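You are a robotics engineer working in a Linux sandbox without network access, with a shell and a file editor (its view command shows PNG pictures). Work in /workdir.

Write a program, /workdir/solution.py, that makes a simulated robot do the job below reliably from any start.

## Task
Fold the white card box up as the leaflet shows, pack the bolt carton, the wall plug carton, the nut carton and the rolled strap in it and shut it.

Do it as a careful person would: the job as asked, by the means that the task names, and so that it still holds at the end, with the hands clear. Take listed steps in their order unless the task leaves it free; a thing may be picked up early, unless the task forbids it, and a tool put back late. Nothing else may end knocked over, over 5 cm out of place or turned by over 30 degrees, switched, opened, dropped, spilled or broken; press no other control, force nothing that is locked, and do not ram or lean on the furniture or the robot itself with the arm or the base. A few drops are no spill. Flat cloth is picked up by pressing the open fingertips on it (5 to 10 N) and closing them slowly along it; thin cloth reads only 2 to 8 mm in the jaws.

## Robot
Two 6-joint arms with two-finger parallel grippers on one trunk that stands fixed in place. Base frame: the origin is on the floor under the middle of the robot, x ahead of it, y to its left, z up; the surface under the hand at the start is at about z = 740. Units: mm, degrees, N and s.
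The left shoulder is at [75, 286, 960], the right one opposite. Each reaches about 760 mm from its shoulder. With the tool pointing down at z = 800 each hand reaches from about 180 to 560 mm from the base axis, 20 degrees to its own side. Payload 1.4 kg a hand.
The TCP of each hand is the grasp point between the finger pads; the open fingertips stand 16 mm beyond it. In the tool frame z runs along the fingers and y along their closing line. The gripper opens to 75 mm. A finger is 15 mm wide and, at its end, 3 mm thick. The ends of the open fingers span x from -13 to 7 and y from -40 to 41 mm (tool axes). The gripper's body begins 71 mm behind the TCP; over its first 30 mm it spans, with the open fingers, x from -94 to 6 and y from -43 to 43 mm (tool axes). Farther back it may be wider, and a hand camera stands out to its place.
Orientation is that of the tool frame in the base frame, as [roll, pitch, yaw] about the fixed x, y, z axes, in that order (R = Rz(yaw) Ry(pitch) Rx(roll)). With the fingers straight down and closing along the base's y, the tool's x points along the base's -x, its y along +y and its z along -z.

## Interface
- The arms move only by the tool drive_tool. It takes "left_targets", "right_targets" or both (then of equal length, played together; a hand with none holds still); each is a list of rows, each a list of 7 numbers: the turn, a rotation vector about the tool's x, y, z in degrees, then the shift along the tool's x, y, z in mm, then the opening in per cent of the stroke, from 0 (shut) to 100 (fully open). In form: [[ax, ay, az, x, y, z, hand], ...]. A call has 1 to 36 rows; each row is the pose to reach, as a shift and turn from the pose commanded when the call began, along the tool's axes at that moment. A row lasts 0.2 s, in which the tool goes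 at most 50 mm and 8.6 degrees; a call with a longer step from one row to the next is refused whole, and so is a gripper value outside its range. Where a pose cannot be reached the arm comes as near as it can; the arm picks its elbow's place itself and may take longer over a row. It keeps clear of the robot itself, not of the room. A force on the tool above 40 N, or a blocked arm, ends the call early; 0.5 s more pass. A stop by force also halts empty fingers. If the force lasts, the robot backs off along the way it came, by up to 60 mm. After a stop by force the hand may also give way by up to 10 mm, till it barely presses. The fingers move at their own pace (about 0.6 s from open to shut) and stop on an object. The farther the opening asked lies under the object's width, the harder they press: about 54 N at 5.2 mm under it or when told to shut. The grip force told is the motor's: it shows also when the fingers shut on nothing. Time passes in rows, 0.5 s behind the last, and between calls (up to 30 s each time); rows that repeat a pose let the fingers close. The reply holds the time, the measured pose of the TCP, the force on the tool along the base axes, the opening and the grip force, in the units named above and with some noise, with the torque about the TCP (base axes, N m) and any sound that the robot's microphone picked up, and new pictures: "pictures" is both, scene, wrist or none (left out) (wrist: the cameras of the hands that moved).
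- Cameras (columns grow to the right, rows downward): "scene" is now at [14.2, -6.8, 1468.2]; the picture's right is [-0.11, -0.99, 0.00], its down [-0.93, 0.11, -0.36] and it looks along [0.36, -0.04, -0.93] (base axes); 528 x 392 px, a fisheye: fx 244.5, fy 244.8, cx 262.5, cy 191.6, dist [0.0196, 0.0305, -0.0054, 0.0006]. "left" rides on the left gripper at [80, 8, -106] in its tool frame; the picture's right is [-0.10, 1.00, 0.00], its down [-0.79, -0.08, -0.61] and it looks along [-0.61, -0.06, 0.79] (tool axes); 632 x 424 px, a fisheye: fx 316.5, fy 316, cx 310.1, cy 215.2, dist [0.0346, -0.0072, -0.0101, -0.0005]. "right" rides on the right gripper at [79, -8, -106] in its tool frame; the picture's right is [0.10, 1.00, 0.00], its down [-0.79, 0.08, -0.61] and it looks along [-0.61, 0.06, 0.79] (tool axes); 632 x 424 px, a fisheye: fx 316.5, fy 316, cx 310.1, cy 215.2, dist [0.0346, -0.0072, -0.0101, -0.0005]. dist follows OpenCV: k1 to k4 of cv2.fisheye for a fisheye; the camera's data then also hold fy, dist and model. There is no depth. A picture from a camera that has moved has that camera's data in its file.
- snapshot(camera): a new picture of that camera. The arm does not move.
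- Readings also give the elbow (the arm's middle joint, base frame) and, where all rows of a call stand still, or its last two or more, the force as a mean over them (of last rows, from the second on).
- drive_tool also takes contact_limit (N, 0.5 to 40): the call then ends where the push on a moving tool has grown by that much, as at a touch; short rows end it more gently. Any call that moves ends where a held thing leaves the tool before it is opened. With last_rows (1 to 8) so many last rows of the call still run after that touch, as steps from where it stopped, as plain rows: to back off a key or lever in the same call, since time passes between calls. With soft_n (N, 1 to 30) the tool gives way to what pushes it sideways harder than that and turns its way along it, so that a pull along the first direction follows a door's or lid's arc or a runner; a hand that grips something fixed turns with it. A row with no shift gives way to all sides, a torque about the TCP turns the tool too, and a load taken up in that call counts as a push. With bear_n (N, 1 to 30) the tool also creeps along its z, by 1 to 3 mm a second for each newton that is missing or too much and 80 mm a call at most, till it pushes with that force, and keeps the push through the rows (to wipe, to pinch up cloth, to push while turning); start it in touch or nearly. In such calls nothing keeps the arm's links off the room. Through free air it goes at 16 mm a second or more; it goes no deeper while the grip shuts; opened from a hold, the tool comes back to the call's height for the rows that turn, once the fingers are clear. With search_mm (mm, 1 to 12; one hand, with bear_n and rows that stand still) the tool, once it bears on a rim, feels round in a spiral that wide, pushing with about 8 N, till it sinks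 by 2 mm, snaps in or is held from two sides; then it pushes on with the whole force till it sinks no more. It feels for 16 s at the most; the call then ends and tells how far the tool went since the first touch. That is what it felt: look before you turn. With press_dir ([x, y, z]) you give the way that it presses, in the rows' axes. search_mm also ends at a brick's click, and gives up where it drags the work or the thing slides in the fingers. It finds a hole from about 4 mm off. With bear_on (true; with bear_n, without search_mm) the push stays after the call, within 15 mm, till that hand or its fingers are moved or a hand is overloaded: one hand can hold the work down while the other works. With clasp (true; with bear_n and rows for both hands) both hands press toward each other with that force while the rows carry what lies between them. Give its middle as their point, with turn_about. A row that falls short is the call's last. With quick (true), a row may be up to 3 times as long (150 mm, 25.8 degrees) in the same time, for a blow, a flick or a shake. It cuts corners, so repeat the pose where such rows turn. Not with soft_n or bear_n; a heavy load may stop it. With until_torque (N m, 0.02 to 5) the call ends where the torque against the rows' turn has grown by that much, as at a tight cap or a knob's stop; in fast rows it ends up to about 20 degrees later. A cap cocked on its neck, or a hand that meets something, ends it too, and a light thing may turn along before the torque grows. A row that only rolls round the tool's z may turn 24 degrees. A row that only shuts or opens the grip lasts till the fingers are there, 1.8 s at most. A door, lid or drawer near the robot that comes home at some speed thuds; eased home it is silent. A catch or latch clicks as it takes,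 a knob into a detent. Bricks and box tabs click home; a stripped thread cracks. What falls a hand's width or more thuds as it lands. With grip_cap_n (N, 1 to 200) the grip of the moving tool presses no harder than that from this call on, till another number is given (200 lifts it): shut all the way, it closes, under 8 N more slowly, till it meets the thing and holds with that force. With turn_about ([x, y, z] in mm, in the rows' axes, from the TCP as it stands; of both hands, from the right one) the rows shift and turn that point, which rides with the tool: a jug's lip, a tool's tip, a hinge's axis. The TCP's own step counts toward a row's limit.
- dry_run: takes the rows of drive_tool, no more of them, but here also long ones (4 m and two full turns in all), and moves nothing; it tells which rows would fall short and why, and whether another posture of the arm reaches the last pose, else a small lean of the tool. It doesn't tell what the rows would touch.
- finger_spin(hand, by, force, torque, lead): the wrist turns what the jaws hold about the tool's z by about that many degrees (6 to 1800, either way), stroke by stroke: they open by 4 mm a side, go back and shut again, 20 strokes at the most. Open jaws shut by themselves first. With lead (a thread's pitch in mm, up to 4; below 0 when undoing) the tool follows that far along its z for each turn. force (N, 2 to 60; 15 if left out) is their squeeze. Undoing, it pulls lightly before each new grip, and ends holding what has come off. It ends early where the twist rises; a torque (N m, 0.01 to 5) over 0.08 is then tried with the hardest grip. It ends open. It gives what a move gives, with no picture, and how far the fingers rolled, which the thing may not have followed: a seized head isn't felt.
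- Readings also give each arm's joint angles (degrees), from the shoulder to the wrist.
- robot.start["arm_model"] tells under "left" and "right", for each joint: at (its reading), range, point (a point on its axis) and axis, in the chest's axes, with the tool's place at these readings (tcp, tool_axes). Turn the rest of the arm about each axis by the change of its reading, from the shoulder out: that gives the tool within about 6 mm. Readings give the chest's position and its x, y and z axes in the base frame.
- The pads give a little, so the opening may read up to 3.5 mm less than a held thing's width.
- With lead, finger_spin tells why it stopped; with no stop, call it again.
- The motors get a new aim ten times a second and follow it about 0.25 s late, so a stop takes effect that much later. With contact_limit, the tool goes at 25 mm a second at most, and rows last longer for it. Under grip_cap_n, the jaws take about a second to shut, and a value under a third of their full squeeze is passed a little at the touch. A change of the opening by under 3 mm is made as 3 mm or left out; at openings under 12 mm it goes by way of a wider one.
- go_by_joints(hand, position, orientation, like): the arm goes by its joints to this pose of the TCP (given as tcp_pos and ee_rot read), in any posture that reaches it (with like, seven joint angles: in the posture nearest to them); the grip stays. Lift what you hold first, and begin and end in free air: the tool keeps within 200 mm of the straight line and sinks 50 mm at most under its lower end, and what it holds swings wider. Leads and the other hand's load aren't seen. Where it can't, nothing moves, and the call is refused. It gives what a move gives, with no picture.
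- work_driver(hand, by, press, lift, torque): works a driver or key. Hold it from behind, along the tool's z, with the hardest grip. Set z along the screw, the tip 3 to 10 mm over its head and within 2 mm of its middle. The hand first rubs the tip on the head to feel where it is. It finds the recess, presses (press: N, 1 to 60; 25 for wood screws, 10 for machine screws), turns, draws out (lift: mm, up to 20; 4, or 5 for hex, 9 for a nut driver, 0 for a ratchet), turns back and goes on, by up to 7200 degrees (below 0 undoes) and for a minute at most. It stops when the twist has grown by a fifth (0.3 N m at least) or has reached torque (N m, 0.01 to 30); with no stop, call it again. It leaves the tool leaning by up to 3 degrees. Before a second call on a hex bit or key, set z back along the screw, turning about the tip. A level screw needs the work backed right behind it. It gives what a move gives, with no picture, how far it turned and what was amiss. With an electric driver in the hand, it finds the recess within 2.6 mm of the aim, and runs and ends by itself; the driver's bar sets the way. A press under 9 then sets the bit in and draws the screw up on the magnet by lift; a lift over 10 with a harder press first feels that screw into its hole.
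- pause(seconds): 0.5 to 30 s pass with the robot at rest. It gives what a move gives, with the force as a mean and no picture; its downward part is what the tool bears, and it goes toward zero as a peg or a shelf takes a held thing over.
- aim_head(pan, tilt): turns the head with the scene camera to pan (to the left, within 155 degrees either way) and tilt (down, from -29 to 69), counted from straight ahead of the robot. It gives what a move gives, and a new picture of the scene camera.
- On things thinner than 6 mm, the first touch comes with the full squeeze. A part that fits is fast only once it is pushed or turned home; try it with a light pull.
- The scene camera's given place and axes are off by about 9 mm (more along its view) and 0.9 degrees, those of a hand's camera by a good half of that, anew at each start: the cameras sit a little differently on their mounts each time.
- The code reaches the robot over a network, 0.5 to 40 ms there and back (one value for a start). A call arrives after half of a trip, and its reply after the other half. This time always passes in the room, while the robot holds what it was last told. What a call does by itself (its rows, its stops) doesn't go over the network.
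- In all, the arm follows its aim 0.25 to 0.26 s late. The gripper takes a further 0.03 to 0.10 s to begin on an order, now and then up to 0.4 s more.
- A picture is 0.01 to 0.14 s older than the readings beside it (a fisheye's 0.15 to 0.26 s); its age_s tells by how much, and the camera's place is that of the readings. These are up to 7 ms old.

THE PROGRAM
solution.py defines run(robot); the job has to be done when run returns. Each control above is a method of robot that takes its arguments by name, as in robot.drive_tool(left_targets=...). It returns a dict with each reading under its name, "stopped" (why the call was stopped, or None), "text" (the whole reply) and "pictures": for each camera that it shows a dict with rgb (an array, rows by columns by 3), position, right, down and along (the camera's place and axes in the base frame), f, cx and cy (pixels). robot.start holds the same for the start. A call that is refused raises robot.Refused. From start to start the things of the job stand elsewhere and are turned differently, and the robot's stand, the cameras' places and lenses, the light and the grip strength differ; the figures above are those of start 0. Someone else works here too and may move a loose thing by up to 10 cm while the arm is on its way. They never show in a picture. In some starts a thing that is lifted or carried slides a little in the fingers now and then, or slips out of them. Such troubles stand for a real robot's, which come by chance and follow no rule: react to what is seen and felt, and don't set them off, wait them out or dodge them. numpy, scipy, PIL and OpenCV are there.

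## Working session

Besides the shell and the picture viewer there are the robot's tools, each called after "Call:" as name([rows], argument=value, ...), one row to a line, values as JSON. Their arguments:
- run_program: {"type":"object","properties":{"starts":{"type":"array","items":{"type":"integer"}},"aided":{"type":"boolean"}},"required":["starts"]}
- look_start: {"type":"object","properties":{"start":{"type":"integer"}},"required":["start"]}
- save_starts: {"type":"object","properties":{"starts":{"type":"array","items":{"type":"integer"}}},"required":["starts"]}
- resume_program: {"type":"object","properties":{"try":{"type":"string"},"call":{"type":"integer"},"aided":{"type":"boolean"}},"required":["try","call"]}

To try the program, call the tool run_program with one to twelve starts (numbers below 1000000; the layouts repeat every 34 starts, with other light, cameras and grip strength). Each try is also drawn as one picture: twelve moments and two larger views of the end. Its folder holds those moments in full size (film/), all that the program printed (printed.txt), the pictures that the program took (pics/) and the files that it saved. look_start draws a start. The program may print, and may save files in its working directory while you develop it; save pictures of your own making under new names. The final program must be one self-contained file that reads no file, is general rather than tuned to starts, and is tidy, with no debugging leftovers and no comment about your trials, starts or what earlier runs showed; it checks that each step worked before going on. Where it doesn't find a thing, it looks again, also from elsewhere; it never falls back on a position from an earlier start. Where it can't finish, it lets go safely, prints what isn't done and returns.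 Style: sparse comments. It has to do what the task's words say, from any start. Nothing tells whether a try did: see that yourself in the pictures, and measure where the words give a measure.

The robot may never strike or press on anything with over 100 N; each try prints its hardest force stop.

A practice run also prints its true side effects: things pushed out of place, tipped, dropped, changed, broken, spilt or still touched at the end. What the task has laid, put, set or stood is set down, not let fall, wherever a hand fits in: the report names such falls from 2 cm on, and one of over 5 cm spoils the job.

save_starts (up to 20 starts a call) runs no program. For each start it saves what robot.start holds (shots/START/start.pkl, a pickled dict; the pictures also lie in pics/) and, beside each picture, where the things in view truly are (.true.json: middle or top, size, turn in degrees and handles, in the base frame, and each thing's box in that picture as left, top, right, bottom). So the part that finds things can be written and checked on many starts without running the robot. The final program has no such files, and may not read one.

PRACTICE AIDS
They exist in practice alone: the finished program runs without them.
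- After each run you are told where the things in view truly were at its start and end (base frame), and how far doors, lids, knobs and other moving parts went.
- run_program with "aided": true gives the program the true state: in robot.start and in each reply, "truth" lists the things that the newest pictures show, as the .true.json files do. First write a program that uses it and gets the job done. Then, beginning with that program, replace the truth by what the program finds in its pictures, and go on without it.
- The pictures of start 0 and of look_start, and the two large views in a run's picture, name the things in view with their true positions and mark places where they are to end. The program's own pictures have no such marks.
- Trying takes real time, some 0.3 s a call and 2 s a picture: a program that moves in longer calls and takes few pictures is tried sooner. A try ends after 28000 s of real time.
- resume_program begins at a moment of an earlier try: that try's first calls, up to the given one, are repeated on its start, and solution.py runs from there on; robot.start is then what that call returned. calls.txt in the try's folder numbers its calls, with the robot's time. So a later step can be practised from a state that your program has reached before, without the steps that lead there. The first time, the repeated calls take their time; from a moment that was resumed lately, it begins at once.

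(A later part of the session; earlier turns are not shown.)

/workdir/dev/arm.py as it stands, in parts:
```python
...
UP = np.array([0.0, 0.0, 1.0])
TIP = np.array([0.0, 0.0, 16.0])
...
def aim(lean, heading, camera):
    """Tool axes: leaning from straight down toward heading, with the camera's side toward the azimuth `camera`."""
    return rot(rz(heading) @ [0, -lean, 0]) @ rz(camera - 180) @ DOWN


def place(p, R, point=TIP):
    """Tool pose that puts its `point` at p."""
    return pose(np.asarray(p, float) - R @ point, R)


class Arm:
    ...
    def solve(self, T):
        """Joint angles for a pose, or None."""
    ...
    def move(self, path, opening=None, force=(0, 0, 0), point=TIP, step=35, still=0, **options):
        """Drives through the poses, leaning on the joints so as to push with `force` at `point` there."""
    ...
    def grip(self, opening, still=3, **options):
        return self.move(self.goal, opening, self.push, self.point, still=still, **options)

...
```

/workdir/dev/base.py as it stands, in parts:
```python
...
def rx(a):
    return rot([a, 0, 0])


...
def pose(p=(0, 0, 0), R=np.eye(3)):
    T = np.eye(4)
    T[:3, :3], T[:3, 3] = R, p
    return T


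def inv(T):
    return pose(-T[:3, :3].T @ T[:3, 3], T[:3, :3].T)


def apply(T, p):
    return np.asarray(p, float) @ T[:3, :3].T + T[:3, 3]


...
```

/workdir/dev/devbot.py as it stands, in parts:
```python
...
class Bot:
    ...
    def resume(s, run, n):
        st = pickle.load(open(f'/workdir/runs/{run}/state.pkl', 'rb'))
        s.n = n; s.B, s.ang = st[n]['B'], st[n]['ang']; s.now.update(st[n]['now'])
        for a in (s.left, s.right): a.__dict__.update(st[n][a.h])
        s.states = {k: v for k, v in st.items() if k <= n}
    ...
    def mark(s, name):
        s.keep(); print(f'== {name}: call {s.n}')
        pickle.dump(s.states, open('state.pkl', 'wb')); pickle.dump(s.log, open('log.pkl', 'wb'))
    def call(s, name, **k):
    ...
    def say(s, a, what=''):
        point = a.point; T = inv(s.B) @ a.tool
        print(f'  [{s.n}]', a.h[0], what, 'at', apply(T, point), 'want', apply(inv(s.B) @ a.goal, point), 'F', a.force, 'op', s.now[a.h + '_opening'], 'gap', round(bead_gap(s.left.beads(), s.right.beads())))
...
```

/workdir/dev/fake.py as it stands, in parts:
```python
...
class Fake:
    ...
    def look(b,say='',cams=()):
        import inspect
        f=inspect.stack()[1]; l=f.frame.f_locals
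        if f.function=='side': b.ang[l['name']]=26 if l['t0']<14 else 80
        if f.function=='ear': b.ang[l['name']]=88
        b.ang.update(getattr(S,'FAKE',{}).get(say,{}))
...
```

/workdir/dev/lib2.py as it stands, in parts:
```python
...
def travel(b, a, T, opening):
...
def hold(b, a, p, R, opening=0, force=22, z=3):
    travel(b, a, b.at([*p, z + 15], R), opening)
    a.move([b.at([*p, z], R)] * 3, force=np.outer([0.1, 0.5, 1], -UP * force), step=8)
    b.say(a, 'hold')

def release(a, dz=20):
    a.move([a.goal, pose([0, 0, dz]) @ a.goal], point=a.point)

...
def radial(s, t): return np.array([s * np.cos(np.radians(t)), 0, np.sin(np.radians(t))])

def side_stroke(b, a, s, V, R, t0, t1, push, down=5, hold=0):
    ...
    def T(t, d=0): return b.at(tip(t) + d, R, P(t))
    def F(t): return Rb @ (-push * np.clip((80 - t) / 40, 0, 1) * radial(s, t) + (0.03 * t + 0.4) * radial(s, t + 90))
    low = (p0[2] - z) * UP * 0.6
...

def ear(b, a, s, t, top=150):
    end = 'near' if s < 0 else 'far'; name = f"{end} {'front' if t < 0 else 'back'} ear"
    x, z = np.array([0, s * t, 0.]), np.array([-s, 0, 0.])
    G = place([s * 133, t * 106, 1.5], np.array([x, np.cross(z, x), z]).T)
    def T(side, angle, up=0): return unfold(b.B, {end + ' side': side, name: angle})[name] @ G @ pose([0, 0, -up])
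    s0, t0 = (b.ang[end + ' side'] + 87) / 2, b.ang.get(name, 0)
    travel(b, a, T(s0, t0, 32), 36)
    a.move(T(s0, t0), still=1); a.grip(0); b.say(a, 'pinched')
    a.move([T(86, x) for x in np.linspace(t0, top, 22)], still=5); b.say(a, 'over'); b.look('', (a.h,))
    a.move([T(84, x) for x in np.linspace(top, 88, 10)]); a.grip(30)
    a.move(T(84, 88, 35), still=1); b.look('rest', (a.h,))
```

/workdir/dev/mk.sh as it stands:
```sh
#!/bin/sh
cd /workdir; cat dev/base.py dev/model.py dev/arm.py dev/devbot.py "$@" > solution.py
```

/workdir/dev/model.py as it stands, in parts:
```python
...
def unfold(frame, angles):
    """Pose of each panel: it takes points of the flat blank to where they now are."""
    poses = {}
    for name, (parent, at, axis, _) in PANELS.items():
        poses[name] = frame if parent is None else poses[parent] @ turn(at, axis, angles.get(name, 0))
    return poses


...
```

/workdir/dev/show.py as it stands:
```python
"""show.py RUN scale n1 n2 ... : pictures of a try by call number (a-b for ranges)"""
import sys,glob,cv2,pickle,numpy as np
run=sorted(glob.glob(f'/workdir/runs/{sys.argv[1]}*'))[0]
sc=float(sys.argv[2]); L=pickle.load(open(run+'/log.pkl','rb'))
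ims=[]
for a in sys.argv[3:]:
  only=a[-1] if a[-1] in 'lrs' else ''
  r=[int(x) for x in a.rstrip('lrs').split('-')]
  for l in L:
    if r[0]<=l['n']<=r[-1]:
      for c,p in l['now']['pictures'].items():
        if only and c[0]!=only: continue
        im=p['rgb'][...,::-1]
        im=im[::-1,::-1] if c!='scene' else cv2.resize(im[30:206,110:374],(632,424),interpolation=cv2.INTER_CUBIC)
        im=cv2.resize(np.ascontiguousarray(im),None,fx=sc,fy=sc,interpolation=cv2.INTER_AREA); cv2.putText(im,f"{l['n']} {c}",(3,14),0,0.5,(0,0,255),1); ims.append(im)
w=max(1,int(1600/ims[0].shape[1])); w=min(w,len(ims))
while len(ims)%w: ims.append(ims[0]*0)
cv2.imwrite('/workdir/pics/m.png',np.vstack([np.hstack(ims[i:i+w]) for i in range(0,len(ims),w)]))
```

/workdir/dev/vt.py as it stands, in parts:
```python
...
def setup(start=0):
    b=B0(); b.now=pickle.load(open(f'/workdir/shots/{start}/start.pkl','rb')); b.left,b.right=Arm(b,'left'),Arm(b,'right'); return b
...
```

```bash
cd /workdir; head -42 runs/025_start0/printed.txt | cut -c1-150
```

```text
  [2] l hold at [-3.7  2.2  2.6] want [0. 0. 3.] F [-1.   0.7 21.7] op 74.8 gap 244
  [7] look drag ([399.0, 232.0, 741.0], -1.0, 0) 
  [9] l hold at [-3.9  2.3  2.1] want [0. 0. 3.] F [-1.6 -1.9 21.1] op 74.8 gap 350
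  [14] look drag ([399.0, 243.0, 742.0], -1.0, 0) 
  [17] r hold at [ -8.5 -50.7  10.5] want [ -5. -57.   3.] F [-1.6 -9.7 26.6] op 0.0 gap 103
  [18] look held ([399.0, 243.0, 741.0], -1.0, 0) 
== held: call 18
  [20] l down at [-165.5    0.6   -6.8] want [-162.5   -0.    -5. ] F [-0.1  0.2  1.3] op 75.0 gap 32
  [21] l at edge at [-159.4    3.8   -4.6] want [-153.2   -0.    -5.7] F [-5.8 -1.4 -2. ] op 75.0 gap 32
  [22] l 50 at [-137.6    3.5   34.5] want [-134.3   -0.    33.2] F [-4.8  2.  -2.1] op 75.0 gap 49
  [23] look  ([402.0, 244.0, 741.0], -2.0, 0) ns=50
  [25] look rest ([402.0, 244.0, 741.0], -2.0, 0) ns=21
  [27] l down at [-161.7    0.2    3.7] want [-158.9   -0.     4.7] F [-0.1 -0.5  0.6] op 75.0 gap 37
  [28] l at edge at [-153.4    1.8    5.1] want [-148.5   -0.     4.3] F [-2.7 -1.7  0.1] op 75.0 gap 38
  [29] l 142 at [-76.2   1.8  25.7] want [-73.3  -0.   25.5] F [-4.9  0.8  8.6] op 25.6 gap 34
  [30] look  ([403.0, 245.0, 741.0], -2.0, 0) ns=139 nfe=-10 nbe=-10
  [32] look rest ([403.0, 245.0, 741.0], -2.0, 0) ns=74
== near: call 34
  [36] l down at [160.5   8.8  -3.1] want [162.5  10.   -5. ] F [-1.7  0.1  8.4] op 74.4 gap 48
  [37] l at edge at [157.5   7.6  -1.9] want [153.8  10.   -4.2] F [ 7.8 -2.4  6.1] op 75.0 gap 43
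  [38] l 50 at [113.7   9.4  30.1] want [134.9  10.   37.1] F [3.  0.1 0.4] op 74.8 gap 49
  [39] look  ([400.0, 246.0, 741.0], -1.0, 0) fs=6 ns=74
  [41] look rest ([400.0, 246.0, 741.0], -1.0, 0) fs=6 ns=74
  [43] l down at [159.8   8.8  -2.8] want [162.2  10.   -5. ] F [ 2.2 -2.1 11. ] op 74.4 gap 49
  [44] l at edge at [159.3   8.3  -2. ] want [152.8  10.   -4.1] F [ 8.2 -4.   7.3] op 75.0 gap 45
  [45] l 50 at [144.1   8.1  26. ] want [134.2  10.   32.3] F [10.2  0.2 -0.9] op 75.0 gap 48
  [46] look  ([400.0, 246.0, 741.0], -1.0, 0) fs=35 ns=74
  [48] look rest ([400.0, 247.0, 741.0], -1.0, 0) fs=13 ns=74
  [50] l down at [159.6  10.1  -2.2] want [161.2  10.   -2.8] F [ 0.8 -2.5  7.2] op 74.4 gap 50
  [51] l at edge at [156.9   9.3  -2. ] want [151.   10.   -2.6] F [ 6.4 -1.6  6.5] op 75.0 gap 45
  [52] l 50 at [142.4   8.4  20.3] want [133.4  10.   26.6] F [8.7 0.  0.3] op 75.0 gap 45
  [53] look  ([399.0, 247.0, 741.0], -1.0, 0) fs=36 ns=74
  [55] look rest ([399.0, 247.0, 741.0], -1.0, 0) fs=15 ns=74
  [57] l down at [158.8   9.6  -2.1] want [160.8  10.   -1.1] F [-1.2 -1.3  4.4] op 74.6 gap 48
  [58] l at edge at [150.   10.7  -1.8] want [150.4  10.   -1.5] F [ 4.5 -1.2  1.5] op 75.0 gap 43
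  [59] l 142 at [73.9  9.3 25.5] want [73.3 10.  25.5] F [ 3.9 -0.8  5.3] op 25.4 gap 41
  [60] look  ([399.0, 247.0, 741.0], -1.0, 0) fs=136 fbe=-3 ffe=-3 ns=74
  [62] look rest ([399.0, 247.0, 741.0], -1.0, 0) fs=72 fbe=-1 ffe=-1 ns=74
== sides: call 64
  [67] r hold at [  17.4 -167.9    5.5] want [  20. -172.    3.] F [-1.8 -8.5 27.1] op 0.0 gap 232
  [68] look held ([399.0, 248.0, 742.0], -1.0, 0) fbe=-1 ffe=-1 fs=72
ear 1 1
```

```bash
cd /workdir; cat > dev/lg.py <<'E'
"""lg.py RUN a b : joints, forces by call"""
import sys,glob,pickle,numpy as np
np.set_printoptions(suppress=True,linewidth=190,precision=1)
run=sorted(glob.glob(f'/workdir/runs/{sys.argv[1]}*'))[0]
for l in pickle.load(open(run+'/log.pkl','rb')):
    if int(sys.argv[2])<=l['n']<=int(sys.argv[3]) and l['name']=='drive_tool':
        for h in ('left','right'):
            if h+'_targets' in l['args']:
                q=np.delete(l['now'][h+'_joint angles'],2)
                print(l['n'],h[0],len(l['args'][h+'_targets']),'t',l['now']['clock'],'q',q,'aim-q',l['aimed'][h]-q,'F',l['now'][h+'_wrist_force'],'M',l['now'][h+'_wrist_torque'],l['now'][h+'_opening'],l['now'][h+'_grasp_force'])
                if len(sys.argv)>4: print(l['now']['text'][:int(sys.argv[4])])
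E
python3 dev/lg.py 025 69 83; python3 dev/show.py 025 0.8 68 74 78 84 104 109
```

```text
69 l 9 t 99.5 q [ -1.   60.9  50.2  78.6  89.9 -92.1] aim-q [ 0.1 -0.6  1.2  0.1  0.4 -0.9] F [-1.9, 0.3, 0.6] M [-0.03, -0.03, -0.01] 35.8 0.1
70 l 2 t 100.4 q [ -1.1  61.2  57.8  71.2  90.  -92.2] aim-q [ 0.2 -0.7  0.5  0.4  0.3 -0.8] F [0.4, -0.4, 1.3] M [-0.02, 0.04, 0.03] 35.8 0.0
71 l 4 t 102.0 q [ -1.1  61.   58.5  71.2  90.2 -92.2] aim-q [ 0.2 -0.5 -0.2  0.4  0.1 -0.8] F [3.2, -0.7, 3.3] M [-0.1, 0.08, 0.01] 2.0 54.2
72 l 36 t 109.8 q [-3.3 54.  69.4 59.7 91.5 25.7] aim-q [-0.3 -0.5  1.4 -0.1 -1.2 29.8] F [-3.6, 1.3, -2.4] M [0.21, 0.1, -0.87] 2.2 54.5
73 l 12 t 112.8 q [-3.7 53.4 70.9 62.8 94.3 45. ] aim-q [ 0.1  0.1 -0.1 -3.2 -4.  10.5] F [-3.4, 4.2, 1.2] M [-0.05, 0.19, -1.72] 3.2 54.2
75 l 11 t 115.5 q [-4.  52.  74.  60.9 90.5  1. ] aim-q [ 0.  -0.3  0.7 -1.3 -0.6 -2. ] F [2.2, 5.0, 3.0] M [-0.27, -0.1, 0.23] 2.0 53.9
76 l 4 t 117.1 q [-3.7 52.  73.9 60.4 89.1 -0.1] aim-q [-0.3 -0.3  0.8 -0.8  0.8 -0.9] F [-1.2, 0.2, 0.4] M [0.02, 0.03, 0.04] 30.0 0.2
77 l 3 t 118.2 q [-3.8 49.2 69.7 65.9 88.9 -0.3] aim-q [-0.2  0.4  0.5  0.3  1.  -0.7] F [3.7, 0.0, -0.7] M [0.04, -0.04, 0.04] 30.0 0.0
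79 l 19 t 122.7 q [ 11.4  60.7  50.5  79.4  85.  110.4] aim-q [-0.2 -0.2  0.8 -0.   1.1 -0.6] F [-0.4, 0.3, 0.5] M [-0.02, -0.04, -0.02] 36.0 0.0
80 l 2 t 123.7 q [ 11.8  61.   57.9  72.2  85.  111. ] aim-q [-0.3 -0.4  0.6 -0.1  1.1 -0.9] F [1.5, 0.1, 0.7] M [-0.01, 0.02, -0.05] 36.0 0.1
81 l 4 t 125.2 q [ 11.7  61.   58.3  71.9  84.8 111. ] aim-q [-0.2 -0.4  0.2  0.2  1.3 -0.9] F [-0.9, 0.1, -0.7] M [-0.01, 0.02, 0.01] 2.0 54.0
82 l 36 t 133.1 q [14.4 54.7 69.1 60.8 88.  -7.3] aim-q [  0.4  -0.9   1.2  -1.2   0.5 -29.9] F [4.8, -0.1, -0.5] M [-0.02, 0.05, 0.08] 2.0 53.4
83 l 13 t 136.2 q [ 15.   53.4  70.6  58.5  87.8 -32. ] aim-q [-0.2  0.4 -0.3  1.1  0.7 -5.2] F [3.6, -1.1, -1.3] M [0.19, 0.1, 0.74] 2.2 53.7
```

View /workdir/pics/m.png

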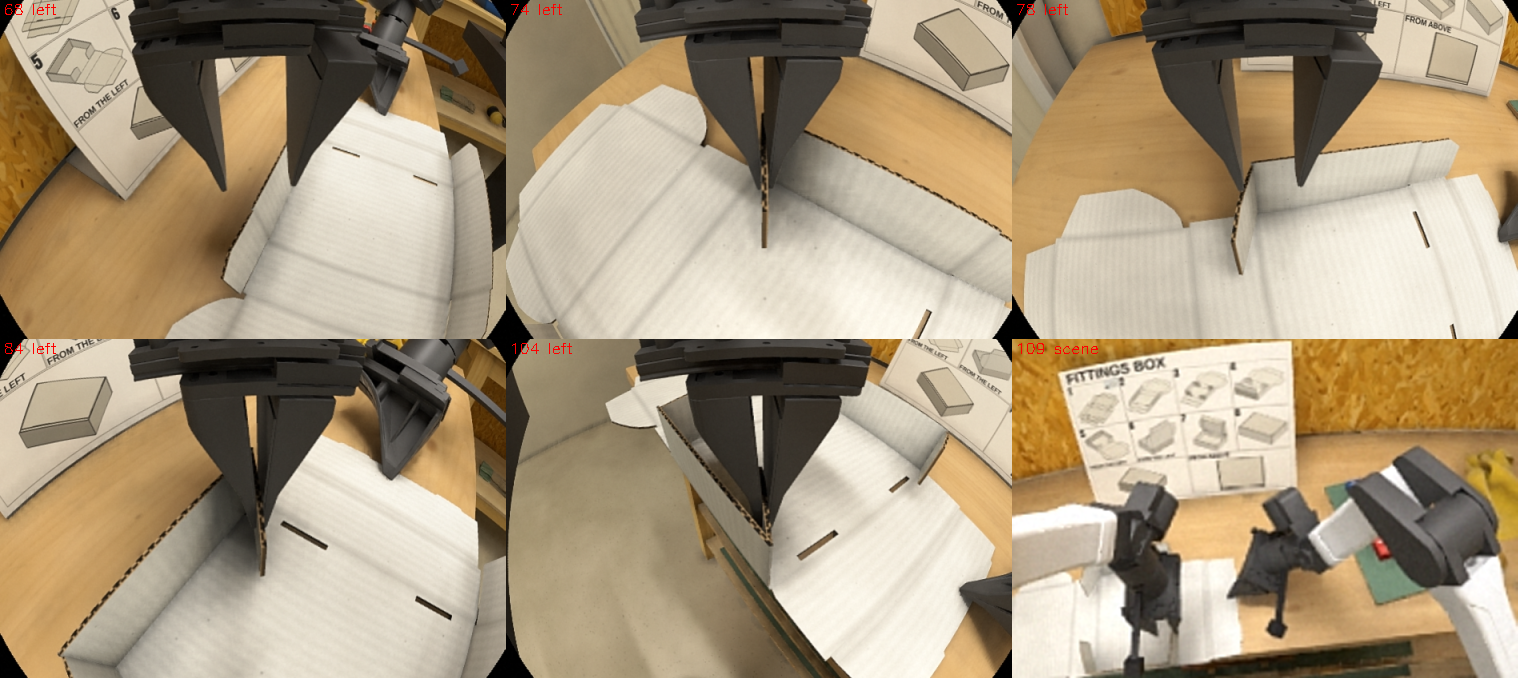

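```bash
cd /workdir; python3 - <<'E'
s=open('dev/lib2.py').read()
s=s.replace("(-push * np.clip((80 - t) / 40, 0, 1) * radial(s, t) + (0.03 * t + 0.4) * radial(s, t + 90))","(-push * np.clip((80 - t) / 55, 0, 1) * radial(s, 0.7 * t) + (0.06 * min(t, 60) + 0.4) * radial(s, t + 90))")
s=s.replace("def ear(b, a, s, t, top=150):","def ear(b, a, s, t, top=150, wait=8):")
s=s.replace("place([s * 133, t * 106, 1.5]","place([s * 134, t * (106 if s < 0 else 118), 1.5]")
s=s.replace("np.linspace(t0, top, 22)], still=5); b.say(a, 'over');","np.linspace(t0, top, 29)], still=2); b.call('pause', seconds=wait); b.say(a, 'over');")
s=s.replace("a.move(T(s0, t0), still=1); a.grip(0); b.say(a, 'pinched')\n    a.move([T(86, x)","a.move(T(s0, t0), still=1); a.grip(0); b.say(a, 'pinched')\n    a.move([pose(-1.5 * UP) @ T(86, x)")
s+='''
def front_point(wall, curl, r):
    """Point on the outer face of the front panels, r along them from the floor's crease."""
    name = 'wall' if r < 53 else 'inner'
    return apply(unfold(np.eye(4), {'wall': wall, 'top': curl / 2, 'inner': curl / 2})[name], [0, -76.6 - r, 0])

def front_lift(b, a, U=-20, lean=22, push=6, rise=60):
    R = aim(lean, 90, 180); P = lowtip(R, 75); Rb = b.B[:3, :3]; inward = np.array([0, 1., 0])
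    edge = apply(unfold(np.eye(4), b.ang)['inner'], [U, -187.5, 1.5])
    p0 = np.array([U, edge[1] - 8, max(edge[2] - 16, -4)])
    travel(b, a, b.at([*p0[:2], edge[2] + 12], R, P), 75)
    a.move(b.at(p0, R, P), step=7, point=P, still=1); b.say(a, 'down')
    p1 = p0 + 8 * inward
    a.move([b.at(p1 + [w, 0, 1], R, P) for w in (0, 4, -4, 0)], force=[f * push * Rb @ inward for f in (0.5, 1, 1, 1)], step=10, point=P, still=1)
    b.say(a, 'at edge')
    hs = np.linspace(0, 1, 7)
    def at(h): return p1 + [0, 1.45 * (111 - np.sqrt(111 ** 2 - (h * rise * 0.9) ** 2)), h * rise]
    a.move([b.at(at(h), R, P) for h in hs], force=[Rb @ (inward * push * (1 - 0.6 * h) + UP * 1.5 * h) for h in hs], step=12, point=P)
    b.say(a, 'up'); b.look('', (a.h,))
    a.move([b.at(at(0.7) - 8 * inward, R, P), b.at(at(0.5) - 25 * inward, R, P)], point=P, still=1); b.look('rest', (a.h,))

def lowtip(R, opening):
    P = np.array([0, opening / 2, 16.])
    Q = P * [1, -1, 1]
    return P if (R @ P)[2] < (R @ Q)[2] else Q

def roll_plan(b, U, side_lean):
    """poses, openings, forces"""
    plan = []
    def add(A, lean, gap, tilt, F):
        R = rx(lean) @ aim(tilt, 0, 180); P = lowtip(R, gap) * [1, -1, 1]
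        plan.append((b.at(A + [U, 0, 0], R, P), gap, b.B[:3, :3] @ F))
    for w in np.arange(10, 88.1, 6):
        curl = np.interp(w, [10, 88], [8, 45])
        A = front_point(w, curl, np.interp(w, [10, 50], [100, 90]))
        n = rx(-w - curl) @ UP
        gap = np.clip((A[2] - 28) / np.sin(np.radians(55)), 0, 62)
        add(A - 2 * n, 55, gap, 0, n * w * 0.035)
    for curl in np.arange(52, 181, 8):
        A, B = front_point(88, curl, 90), front_point(88, curl, 27)
        d = A - B; lean = min(55, np.degrees(np.arctan2(d[2], d[1])))
        add(A, lean, np.linalg.norm(d), side_lean * np.clip((55 - lean) / 35, 0, 1), np.array([0, 4, -np.interp(curl, [52, 90, 150, 180], [3, 5, 4, 2])]))
    return plan
'''
open('dev/lib2.py','w').write(s)
E
cat > dev/t_p2.py <<'E'
exec(open('/workdir/dev/vt.py').read()); exec(open('/workdir/dev/lib2.py').read())
b=setup(0); b.at=lambda p,R,point=TIP: b.B@place(p,R,point)
for y in (235,305):
  b.B=pose([395,y,740])
  for sl in (25,35,42):
    print(y,sl,[ (lambda q: None if q is None else int(q[2]))(b.right.solve(T)) for T,g,F in roll_plan(b,-40,sl)[::2]])
for T,g,F in roll_plan(b,-40,35)[::2]: print(apply(inv(b.B)@T,TIP),round(g),T[:3,2]*100,b.right.solve(T))
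E
python3 dev/t_p2.py
```

```text
235 25 [112, 112, 111, 109, 106, 102, 98, 95, 93, 93, 91, 86, 79, 63, None, None]
235 35 [112, 112, 111, 109, 106, 102, 98, 95, 93, 95, 95, 92, 87, 72, 32, None]
235 42 [112, 112, 111, 109, 106, 102, 98, 95, 93, 97, 98, 96, 91, 78, 45, None]
305 25 [101, 100, 99, 96, 92, 87, 81, 77, 75, 73, 68, 61, 47, None, None, None]
305 35 [101, 100, 99, 96, 92, 87, 81, 77, 75, 76, 74, 68, 58, 25, None, None]
305 42 [101, 100, 99, 96, 92, 87, 81, 77, 75, 77, 77, 72, 63, 39, None, None]
[ -40.  -174.7   21.4] 0 [  0.   81.9 -57.4] [ 39.7  53.5 101.4 -17.2  50.9  55.3]
[ -40.  -169.9   34.9] 21 [  0.   81.9 -57.4] [ 40.1  51.6 100.9 -15.2  51.2  55.8]
[ -40.  -160.7   44. ] 42 [  0.   81.9 -57.4] [ 41.   51.1  99.3 -13.5  51.8  56.6]
[ -40.  -146.6   50.6] 57 [  0.   81.9 -57.4] [ 42.4  51.5  96.5 -11.8  52.7  57.8]
[ -40.  -128.5   57.7] 62 [  0.   81.9 -57.4] [44.  52.4 92.5 -9.7 53.9 59.3]
[ -40.  -107.5   62.7] 62 [  0.   81.9 -57.4] [45.8 54.2 87.5 -7.4 55.1 60.8]
[-40.  -86.1  62.2] 62 [  0.   81.9 -57.4] [47.5 57.1 81.8 -5.4 56.4 62.2]
[-40.  -70.3  57.2] 59 [  0.   81.9 -57.4] [48.7 60.1 77.2 -4.3 57.2 63.2]
[-40.  -63.6  51.3] 55 [  0.   81.9 -57.4] [49.2 61.9 75.  -4.2 57.6 63.6]
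[-40.  -61.7  46.9] 51 [ 14.4  72.1 -67.8] [52.5 58.6 76.1  1.1 71.1 63.8]
[-40.  -61.1  42.3] 45 [ 29.5  58.6 -75.5] [56.6 57.3 74.   7.9 85.6 64.1]
[-40.  -61.8  37.8] 39 [ 44.4  43.  -78.6] [ 60.9  58.6  68.6  15.9 100.3  64.3]
[-40.  -63.6  33.8] 33 [ 57.4  26.8 -77.4] [ 64.9  63.1  58.6  26.2 114.   64. ]
[-40.  -66.5  30.3] 25 [ 57.4  12.3 -81. ] [ 66.2  78.8  25.   53.1 118.3  63. ]
[-40.  -52.1  26.7] 18 [ 57.4  -5.2 -81.7] None
[-40.  -64.3  22.5] 11 [ 57.4 -30.6 -76. ] None
```

```bash
cd /workdir; python3 - <<'E'
s=open('dev/lib2.py').read()
a=s.index("def roll_plan")
s=s[:a]+'''def roll_plan(b, U, side_lean, w0=10, c0=8, c1=180):
    """poses, openings, forces"""
    plan = []
    def add(A, lean, gap, tilt, F):
        R = rx(lean) @ aim(tilt, 0, 180); P = lowtip(R, gap) * [1, -1, 1]
        plan.append((b.at(A + [U, 0, 0], R, P), gap, b.B[:3, :3] @ F))
    for w in np.linspace(w0, 88, int((88 - w0) / 6) + 2):
        curl = np.interp(w, [w0, 88], [c0, 50])
        A = front_point(w, curl, np.interp(w, [10, 50], [100, 88]))
        n = rx(-w - curl) @ UP
        gap = np.clip((A[2] - 28) / np.sin(np.radians(55)), 0, 62)
        add(A - 2 * n, 55, gap, 0, n * min(3, (w - w0) * 0.06))
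    for curl in np.linspace(57, c1, int((c1 - 57) / 7) + 2):
        A, B = front_point(88, curl, 88), front_point(88, curl, 22)
        d = A - B; lean = np.clip(np.degrees(np.arctan2(d[2], d[1])), 3, 55)
        lean = min(lean, np.interp(curl, [130, 180], [55, 3]))
        add(A, lean, np.linalg.norm(d), side_lean * np.clip((55 - lean) / 30, 0, 1), np.array([0, 4, -np.interp(curl, [52, 90, 150, 180], [3, 5, 4, 2])]))
    return plan

def play(a, plan, **k):
    Ts, gaps, Fs = zip(*plan)
    a.move(list(Ts), list(gaps), force=list(Fs), step=14, **k)
'''
open('dev/lib2.py','w').write(s)
E
cat > dev/exp13.py <<'E'
FAKE = {'lifted': {'wall': 9, 'top': 3, 'inner': 3}, 'up': {'wall': 45, 'top': 15, 'inner': 15}}
def run(robot):
    b = Bot(robot); L, Rt = b.left, b.right
    b.resume('025_start0', 64)
    release(Rt); hold(b, Rt, [20, -172], aim(45, 75, 165)); b.look('held', ('left',))
    for s, t, w in ((1, 1, 3), (1, -1, 10), (-1, 1, 20), (-1, -1, 30)):
        print('ear', s, t, w); ear(b, L, s, t, 152, w)
    b.mark('ears')
    release(Rt); travel(b, Rt, b.at([-20, -200, 60], aim(22, 90, 180)), 75)
    hold(b, L, [10, 30], aim(25, -90, 180), 0, 20); b.look('held', ('right',)); b.mark('held')
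    front_lift(b, Rt); b.look('lifted', ('right', 'left')); b.mark('lifted')
E
dev/mk.sh dev/lib2.py dev/exp13.py; time python3 dev/fake.py | tail -32
```

```text
ear 1 1 3
ear 1 -1 10
   LOW elbow, gap, limit left [66.7 19.3 12.1] [ 15.7  55.5  67.1  61.3  89.  -47.3]
ear -1 1 20
ear -1 -1 30
== ears: call 99
== held: call 103
== lifted: call 108
real	0m2.318s
user	0m2.451s
sys	0m0.054s
```

```bash
cd /workdir; sed -i 's/\[20, -172\], aim(45, 75, 165)/[10, -174], aim(48, 75, 165)/' dev/exp13.py; dev/mk.sh dev/lib2.py dev/exp13.py; python3 dev/fake.py | tail -32
```

```text
ear 1 1 3
ear 1 -1 10
ear -1 1 20
ear -1 -1 30
== ears: call 99
== held: call 103
== lifted: call 108
```

Call:
resume_program(try="025_start0", call=64, aided=true)

```text
start 0: the program ran to its end; ended at 258 s after 58 calls; force stops 0; side effects: fittings box is still touched; fittings box right back ear is still touched; picture: runs/026_start0/film.png
truly, at the start (base frame, mm): white card box middle [452.0, 74.0, 741.0], turned -4.0 degrees; bolt carton middle [624.0, -226.0, 763.0], turned -79.0 degrees; white card box inside top [453.0, 76.0, 743.0], turned -4.0 degrees; wall plug carton middle [557.0, -260.0, 763.0], turned -79.0 degrees; nut carton middle [476.0, -225.0, 763.0], turned -79.0 degrees; rolled strap middle [431.0, -311.0, 763.0], turned -79.0 degrees; white card box left side middle [325.0, 84.0, 741.0], turned to 0.0 degrees (shut 90.0, open 0.0); white card box left front ear middle [318.0, -19.0, 741.0], turned to -0.0 degrees (shut 90.0, open 0.0); white card box left back ear middle [332.0, 186.0, 741.0], turned to 0.0 degrees (shut 90.0, open 0.0); wax tin middle [420.0, -415.0, 761.0], turned -90.0 degrees; white card box inner wall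 middle [441.0, -88.0, 741.0], turned to -0.0 degrees (shut 90.0, open 0.0); fittings board middle [522.0, -247.0, 746.0], turned -79.0 degrees; white card box wall top middle [443.0, -58.0, 741.0], turned to -0.0 degrees (shut 90.0, open 0.0); white card box front wall middle [445.0, -29.0, 741.0], turned to -0.0 degrees (shut 90.0, open 0.0); wax pad middle [380.0, -488.0, 750.0], turned -90.0 degrees; white card box back wall middle [460.0, 178.0, 741.0], turned to -0.0 degrees (shut 90.0, open 0.0)
truly, at the end (base frame, mm): white card box middle [400.0, 247.0, 741.0], turned -1.0 degrees; bolt carton middle [624.0, -226.0, 763.0], turned -79.0 degrees; white card box inside top [400.0, 249.0, 743.0], turned -1.0 degrees; wall plug carton middle [557.0, -260.0, 763.0], turned -79.0 degrees; nut carton middle [476.0, -225.0, 763.0], turned -79.0 degrees; white card box inner wall middle [397.0, 85.0, 742.0], turned to -0.3 degrees (shut 90.0, open 0.0); white card box back wall middle [402.0, 351.0, 741.0], turned to 0.2 degrees (shut 90.0, open 0.0); white card box wall top middle [397.0, 114.0, 742.0], turned to -0.2 degrees (shut 90.0, open 0.0); white card box right back ear middle [485.0, 332.0, 774.0], turned to 63.3 degrees (shut 90.0, open 0.0); white card box front wall middle [398.0, 144.0, 742.0], turned to 0.3 degrees (shut 90.0, open 0.0); white card box left back ear middle [321.0, 323.0, 775.0], turned to 88.6 degrees (shut 90.0, open 0.0); white card box right side middle [509.0, 246.0, 767.0], turned to 73.7 degrees (shut 90.0, open 0.0); white card box left side middle [291.0, 249.0, 767.0], turned to 74.2 degrees (shut 90.0, open 0.0); white card box left front ear middle [318.0, 175.0, 775.0], turned to 87.8 degrees (shut 90.0, open 0.0);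 white card box right front ear middle [479.0, 172.0, 775.0], turned to 88.6 degrees (shut 90.0, open 0.0); white card box lid middle [403.0, 449.0, 742.0], turned to -0.2 degrees (shut 90.0, open 0.0)
truly, parts that move: white card box left side turns from 90 (shut) to 0 (open) degrees: 0 at the start, 0 to 139.3 on the way, 74.2 at the end; white card box left front ear turns from 90 (shut) to 0 (open) degrees: -0 at the start, -9.6 to 151.2 on the way, 87.8 at the end; white card box left back ear turns from 90 (shut) to 0 (open) degrees: 0 at the start, -9.6 to 152.1 on the way, 88.6 at the end; white card box inner wall turns from 90 (shut) to 0 (open) degrees: -0 at the start, -0.3 to 1.5 on the way, -0.3 at the end; white card box wall top turns from 90 (shut) to 0 (open) degrees: -0 at the start, -0.3 to 1.1 on the way, -0.2 at the end; white card box front wall turns from 90 (shut) to 0 (open) degrees: -0 at the start, -2.5 to 1.1 on the way, 0.3 at the end; white card box back wall turns from 90 (shut) to 0 (open) degrees: -0 at the start, -1.2 to 0.4 on the way, 0.2 at the end; white card box right side turns from 90 (shut) to 0 (open) degrees: 0 at the start, 0 to 136.2 on the way, 73.7 at the end
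.4] want [  10. -174.    3.] F [-1.  -5.7 24.2] op 0.0 gap 243
  [68] look held ([399.0, 247.0, 741.0], -1.0, 0) fbe=-1 ffe=-1 fs=72
ear 1 1 3
  [71] l pinched at [105.1 119.1  29.1] want [108.2 118.   33.3] F [-4.  -1.1  2.2] op 2.0 gap 238
  [73] l over at [81.5 38.5 34.7] want [82.8 33.6 33.9] F [-3.1  3.2  0.4] op 2.0 gap 171
  [74] look  ([399.0, 247.0, 745.0], -1.0, 1) fbe=152 inner=1 fs=86 back=-1 ffe=-1
  [78] look rest ([399.0, 247.0, 742.0], -1.0, 0) fbe=87 fs=72 ffe=-1
ear 1 -1 10
  [81] l pinched at [ 105.5 -118.2   31.6] want [ 108.1 -118.    33.3] F [ 3.5 -0.1  0.1] op 2.0 gap 41
  [83] l over at [ 79.6 -30.1  36.4] want [ 82.8 -33.6  33.9] F [-3.5  1.2 -0.6] op 2.0 gap 106
  [84] look  ([400.0, 247.0, 744.0], -1.0, 0) inner=1 ffe=152 fs=85 top=1 wall=-2 fbe=87 back=-1 ns=74
  [88] look rest ([400.0, 247.0, 742.0], -1.0, 0) ffe=89 fs=73 fbe=87 ns=74
ear -1 1 20
  [91] l pinched at [-111.1  104.1   30.6] want [-107.2  106.    33.5] F [-0.9  2.8  3. ] op 2.0 gap 233
  [93] l over at [-93.7  50.2  34.5] want [-88.4  44.2  33.5] F [-0.5  2.1 -1.6] op 2.0 gap 175
  [94] look  ([400.0, 247.0, 743.0], -1.0, 1) nbe=152 ns=86 wall=1 back=-1 ffe=89 fbe=87
  [98] look rest ([400.0, 247.0, 742.0], -1.0, 0) nbe=89 wall=-1 ns=74 ffe=89 fbe=87
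ear -1 -1 30
  [101] l pinched at [-109.4 -103.7   31.9] want [-107.1 -106.    33.5] F [-0.3 -1.3  0.8] op 2.0 gap 37
  [103] l over at [-91.3 -44.6  33. ] want [-88.4 -44.2  33.5] F [ 0.5  0.3 -1.7] op 2.0 gap 105
  [104] look  ([400.0, 248.0, 743.0], -1.0, 0) nfe=151 inner=1 ns=86 wall=-2 nbe=89 ffe=89 fs=73 fbe=87
  [108] look rest ([400.0, 248.0, 742.0], -1.0, 0) nfe=88 wall=-1 ns=74 ffe=89 nbe=89 fs=73 fbe=87
== ears: call 108
  [112] l hold at [ 5.3 28.6  2.7] want [10. 30.  3.] F [-0.3  1.9 27.7] op 0.0 gap 196
  [113] look held ([400.0, 248.0, 741.0], -1.0, 0) fbe=64 nbe=89 fs=74 ns=74 ffe=89 nfe=88
== held: call 113
  [115] r down at [ -23.4 -197.3   -1.7] want [ -20.  -195.5   -4. ] F [-1.1 -1.7  9.6] op 74.8 gap 154
  [116] r at edge at [ -22.6 -189.1   -1.6] want [ -20.  -187.5   -3. ] F [-2.7 -6.7  1.1] op 75.0 gap 146
  [117] r up at [ -16.4 -160.7   59. ] want [ -20.  -167.2   56. ] F [-2.1 -2.3  0.1] op 75.0 gap 124
  [118] look  ([400.0, 247.0, 741.0], -1.0, 0) fbe=63 nbe=89 nfe=88 fs=74 ns=74 ffe=89
  [120] look rest ([400.0, 247.0, 741.0], -1.0, 0) fbe=63 nbe=89 fs=74 ns=74 nfe=88 ffe=89
  [122] look lifted ([400.0, 247.0, 741.0], -1.0, 0) fbe=63 nbe=89 fs=74 ns=74 nfe=88 ffe=89
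== lifted: call 122
```

```bash
cd /workdir; cat > dev/exp14.py <<'E'
def test(b, a, lean, op, push, down, slow, tilt=0, U=-20):
    R = rx(lean) @ aim(tilt, 0, 180); P = lowtip(R, op); Rb = b.B[:3, :3]; inward = np.array([0, 1., 0])
    if op == 0: P = np.array([0, 0, 16.]) + R.T @ inward * 2
    p0 = np.array([U, -187.5 - 7, -down])
    a.move([pose(3 * UP) @ a.goal, b.at([*p0[:2], 13], R, P)], op, point=P, still=1)
    a.move(b.at(p0, R, P), step=9, point=P, still=1); z = apply(inv(b.B) @ a.tool, P)[2]
    p1 = p0 + 7 * inward
    a.move([b.at(p1, R, P)] * 2, force=[f * push * Rb @ inward for f in (0.5, 1)], step=10, point=P, still=2)
    e = apply(inv(b.B) @ a.tool, P); F = a.force
    a.move(b.at([*p1[:2], 14], R, P), force=push * Rb @ inward, step=slow, point=P, still=3)
    e2 = apply(inv(b.B) @ a.tool, P)
    th = {t['name'][15:]: t.get('now') for t in b.call('snapshot', camera='right').get('truth', [])}
    print(f'{b.n} lean {lean}/{tilt} op {op} push {push} down {down} slow {slow}: z {z:.1f} edge', e[1:], F[1:], 'up', e2[1:], th.get('front wall'), th.get('inner wall'))
    a.move(b.at([U, -200, 13], R, P), point=P)

def run(robot):
    b = Bot(robot); L, Rt = b.left, b.right
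    b.resume('026_start0', 113)
    for op in (75, 0):
        for lean in (6, 14, 24):
            for push, down, slow in ((5, 4, 3), (10, 4, 3), (10, 7, 3), (10, 5, 9)):
                test(b, Rt, lean, op, push, down, slow)
            b.look('', ('right',))
    b.mark('end')
E
dev/mk.sh dev/lib2.py dev/exp14.py; python3 dev/fake.py | grep -v lean
```

```text
== end: call 257
```

Call:
resume_program(try="026_start0", call=113, aided=true)

```text
start 0: the program ran to its end; ended at 416 s after 150 calls; force stops 0; side effects: fittings box is still touched; fittings box right back ear is still touched; picture: runs/027_start0/film.png
truly, at the start (base frame, mm): white card box middle [452.0, 74.0, 741.0], turned -4.0 degrees; bolt carton middle [624.0, -226.0, 763.0], turned -79.0 degrees; white card box inside top [453.0, 76.0, 743.0], turned -4.0 degrees; wall plug carton middle [557.0, -260.0, 763.0], turned -79.0 degrees; nut carton middle [476.0, -225.0, 763.0], turned -79.0 degrees; rolled strap middle [431.0, -311.0, 763.0], turned -79.0 degrees; white card box left side middle [325.0, 84.0, 741.0], turned to 0.0 degrees (shut 90.0, open 0.0); white card box left front ear middle [318.0, -19.0, 741.0], turned to -0.0 degrees (shut 90.0, open 0.0); white card box left back ear middle [332.0, 186.0, 741.0], turned to 0.0 degrees (shut 90.0, open 0.0); wax tin middle [420.0, -415.0, 761.0], turned -90.0 degrees; white card box inner wall middle [441.0, -88.0, 741.0], turned to -0.0 degrees (shut 90.0, open 0.0); fittings board middle [522.0, -247.0, 746.0], turned -79.0 degrees; white card box wall top middle [443.0, -58.0, 741.0], turned to -0.0 degrees (shut 90.0, open 0.0); white card box front wall middle [445.0, -29.0, 741.0],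 turned to -0.0 degrees (shut 90.0, open 0.0); wax pad middle [380.0, -488.0, 750.0], turned -90.0 degrees; white card box back wall middle [460.0, 178.0, 741.0], turned to -0.0 degrees (shut 90.0, open 0.0)
truly, at the end (base frame, mm): white card box middle [399.0, 248.0, 741.0], turned -1.0 degrees; bolt carton middle [624.0, -226.0, 763.0], turned -79.0 degrees; white card box inside top [399.0, 250.0, 743.0], turned -1.0 degrees; wall plug carton middle [557.0, -260.0, 763.0], turned -79.0 degrees; nut carton middle [476.0, -225.0, 763.0], turned -79.0 degrees; white card box inner wall middle [396.0, 86.0, 742.0], turned to 0.8 degrees (shut 90.0, open 0.0); white card box back wall middle [402.0, 351.0, 742.0], turned to 0.2 degrees (shut 90.0, open 0.0); white card box wall top middle [396.0, 115.0, 742.0], turned to 0.6 degrees (shut 90.0, open 0.0); white card box right back ear middle [485.0, 333.0, 774.0], turned to 63.1 degrees (shut 90.0, open 0.0); white card box left back ear middle [321.0, 324.0, 775.0], turned to 88.5 degrees (shut 90.0, open 0.0); white card box right side middle [508.0, 246.0, 767.0], turned to 73.7 degrees (shut 90.0, open 0.0); white card box front wall middle [397.0, 145.0, 741.0], turned to -0.0 degrees (shut 90.0, open 0.0); white card box left side middle [291.0, 251.0, 767.0], turned to 74.1 degrees (shut 90.0, open 0.0); white card box right front ear middle [479.0, 172.0, 775.0], turned to 88.5 degrees (shut 90.0, open 0.0); white card box left front ear middle [317.0, 176.0, 775.0], turned to 87.7 degrees (shut 90.0, open 0.0); white card box lid middle [404.0, 449.0, 742.0], turned to -0.2 degrees (shut 90.0, open 0.0)
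truly, parts that move: white card box left side turns from 90 (shut) to 0 (open) degrees: 0 at the start, 0 to 86.4 on the way, 74.1 at the end; white card box left front ear turns from 90 (shut) to 0 (open) degrees: -0 at the start, -1.1 to 151.2 on the way, 87.7 at the end; white card box left back ear turns from 90 (shut) to 0 (open) degrees: 0 at the start, -0.4 to 152.1 on the way, 88.5 at the end; white card box inner wall turns from 90 (shut) to 0 (open) degrees: -0 at the start, -0.1 to 4.4 on the way, 0.8 at the end; white card box wall top turns from 90 (shut) to 0 (open) degrees: -0 at the start, -0.3 to 5 on the way, 0.6 at the end; white card box front wall turns from 90 (shut) to 0 (open) degrees: -0 at the start, -2.5 to 6.8 on the way, -0 at the end; white card box back wall turns from 90 (shut) to 0 (open) degrees: -0 at the start, -1.2 to 0.4 on the way, 0.2 at the end; white card box right back ear turns from 90 (shut) to 0 (open) degrees: -1.1 at the start, -1.8 to 151.6 on the way, 63.1 at the end
4   -1. ] [-11.6   0.8] up [-189.8   17.4] 6.3 4.3
155 lean 14/0 op 75 push 10 down 7 slow 3: z -2.5 edge [-191.7   -2.7] [-11.7   5.1] up [-189.9   16.7] 5.9 4.2
161 lean 14/0 op 75 push 10 down 5 slow 9: z -2.2 edge [-191.5   -2.4] [-9.8  3.9] up [-189.9   16.2] 5.8 4.0
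  [163] look  ([400.0, 248.0, 741.0], -1.0, 0) fbe=63 nbe=89 fs=74 nfe=88 ns=74 ffe=89
168 lean 24/0 op 75 push 5 down 4 slow 3: z -1.5 edge [-189.5   -2. ] [-5.8  4.6] up [-188.2   13.9] 5.6 2.5
174 lean 24/0 op 75 push 10 down 4 slow 3: z -2.0 edge [-190.9   -2.3] [-7.5  5.4] up [-189.5   15.3] 5.7 3.8
180 lean 24/0 op 75 push 10 down 7 slow 3: z -2.1 edge [-191.5   -2.9] [-11.4   6.5] up [-189.8   15.1] 5.6 3.6
186 lean 24/0 op 75 push 10 down 5 slow 9: z -2.3 edge [-191.1   -2.6] [-11.3   4.8] up [-189.5   15.4] 5.6 3.8
  [188] look  ([400.0, 248.0, 741.0], -1.0, 0) inner=1 fbe=63 nbe=89 fs=74 nfe=88 ns=74 ffe=89
193 lean 6/0 op 0 push 5 down 4 slow 3: z -2.5 edge [-189.6   -2.5] [-6.3  1.9] up [-187.9   14.9] 6.1 2.8
199 lean 6/0 op 0 push 10 down 4 slow 3: z -2.2 edge [-191.6   -2.8] [-11.9   0.6] up [-189.8   17.5] 6.5 4.4
205 lean 6/0 op 0 push 10 down 7 slow 3: z -2.8 edge [-191.5   -3.3] [-12.4   4.5] up [-189.6   16.7] 5.9 4.4
211 lean 6/0 op 0 push 10 down 5 slow 9: z -2.6 edge [-191.7   -2.4] [-5.3  4.3] up [-189.5   16.9] 5.9 4.3
  [213] look  ([400.0, 248.0, 741.0], -1.0, 0) fbe=63 nbe=89 fs=74 ns=74 ffe=89 nfe=88
218 lean 14/0 op 0 push 5 down 4 slow 3: z -1.9 edge [-189.    -2.2] [-6.3  1.7] up [-187.8   15. ] 6.3 2.8
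224 lean 14/0 op 0 push 10 down 4 slow 3: z -2.2 edge [-190.7   -2.8] [-10.8   0.9] up [-189.4   15.3] 5.9 3.9
230 lean 14/0 op 0 push 10 down 7 slow 3: z -2.7 edge [-190.9   -3.2] [-12.1   4.5] up [-189.1   15.9] 5.8 4.1
236 lean 14/0 op 0 push 10 down 5 slow 9: z -2.1 edge [-190.7   -2.9] [-8.5  6.6] up [-189.    16.1] 5.9 4.3
  [238] look  ([400.0, 248.0, 741.0], -1.0, 0) fbe=63 nbe=88 fs=74 ns=74 ffe=89 nfe=88
243 lean 24/0 op 0 push 5 down 4 slow 3: z -1.8 edge [-188.4   -2.3] [-6.5  5.2] up [-178.2   18.5] 0.1 1.2
249 lean 24/0 op 0 push 10 down 4 slow 3: z -2.0 edge [-190.1   -2.8] [-11.8   1.7] up [-188.4   14.7] 6.0 4.1
255 lean 24/0 op 0 push 10 down 7 slow 3: z -2.2 edge [-190.1   -3.5] [-12.1   5.7] up [-168.3   25.6] -0.0 0.7
261 lean 24/0 op 0 push 10 down 5 slow 9: z -2.2 edge [-190.2   -3.4] [-11.9   3.9] up [-188.8   14.4] 5.4 3.8
  [263] look  ([399.0, 248.0, 741.0], -1.0, 0) inner=1 fbe=63 nbe=88 fs=74 ns=74 ffe=88 nfe=88
== end: call 263
```

```bash
cd /workdir; grep lean runs/027_start0/printed.txt | head -12
```

```text
118 lean 6/0 op 75 push 5 down 4 slow 3: z -2.0 edge [-189.7   -1.6] [-3.5  2.3] up [-188.5   16.6] 6.8 3.2
124 lean 6/0 op 75 push 10 down 4 slow 3: z -2.1 edge [-191.7   -2. ] [-10.4  -0.4] up [-190.2   16.6] 6.4 4.3
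130 lean 6/0 op 75 push 10 down 7 slow 3: z -3.1 edge [-192.4   -2.5] [-3.5  7.9] up [-190.4   16.3] 5.9 3.9
136 lean 6/0 op 75 push 10 down 5 slow 9: z -2.7 edge [-191.9   -2.1] [-10.1   2.3] up [-190.1   15.7] 6.0 4.2
143 lean 14/0 op 75 push 5 down 4 slow 3: z -2.3 edge [-189.9   -2.2] [-3.4  5.1] up [-188.1   14.9] 6.1 2.8
149 lean 14/0 op 75 push 10 down 4 slow 3: z -1.9 edge [-191.4   -1. ] [-11.6   0.8] up [-189.8   17.4] 6.3 4.3
155 lean 14/0 op 75 push 10 down 7 slow 3: z -2.5 edge [-191.7   -2.7] [-11.7   5.1] up [-189.9   16.7] 5.9 4.2
161 lean 14/0 op 75 push 10 down 5 slow 9: z -2.2 edge [-191.5   -2.4] [-9.8  3.9] up [-189.9   16.2] 5.8 4.0
168 lean 24/0 op 75 push 5 down 4 slow 3: z -1.5 edge [-189.5   -2. ] [-5.8  4.6] up [-188.2   13.9] 5.6 2.5
174 lean 24/0 op 75 push 10 down 4 slow 3: z -2.0 edge [-190.9   -2.3] [-7.5  5.4] up [-189.5   15.3] 5.7 3.8
180 lean 24/0 op 75 push 10 down 7 slow 3: z -2.1 edge [-191.5   -2.9] [-11.4   6.5] up [-189.8   15.1] 5.6 3.6
186 lean 24/0 op 75 push 10 down 5 slow 9: z -2.3 edge [-191.1   -2.6] [-11.3   4.8] up [-189.5   15.4] 5.6 3.8
```

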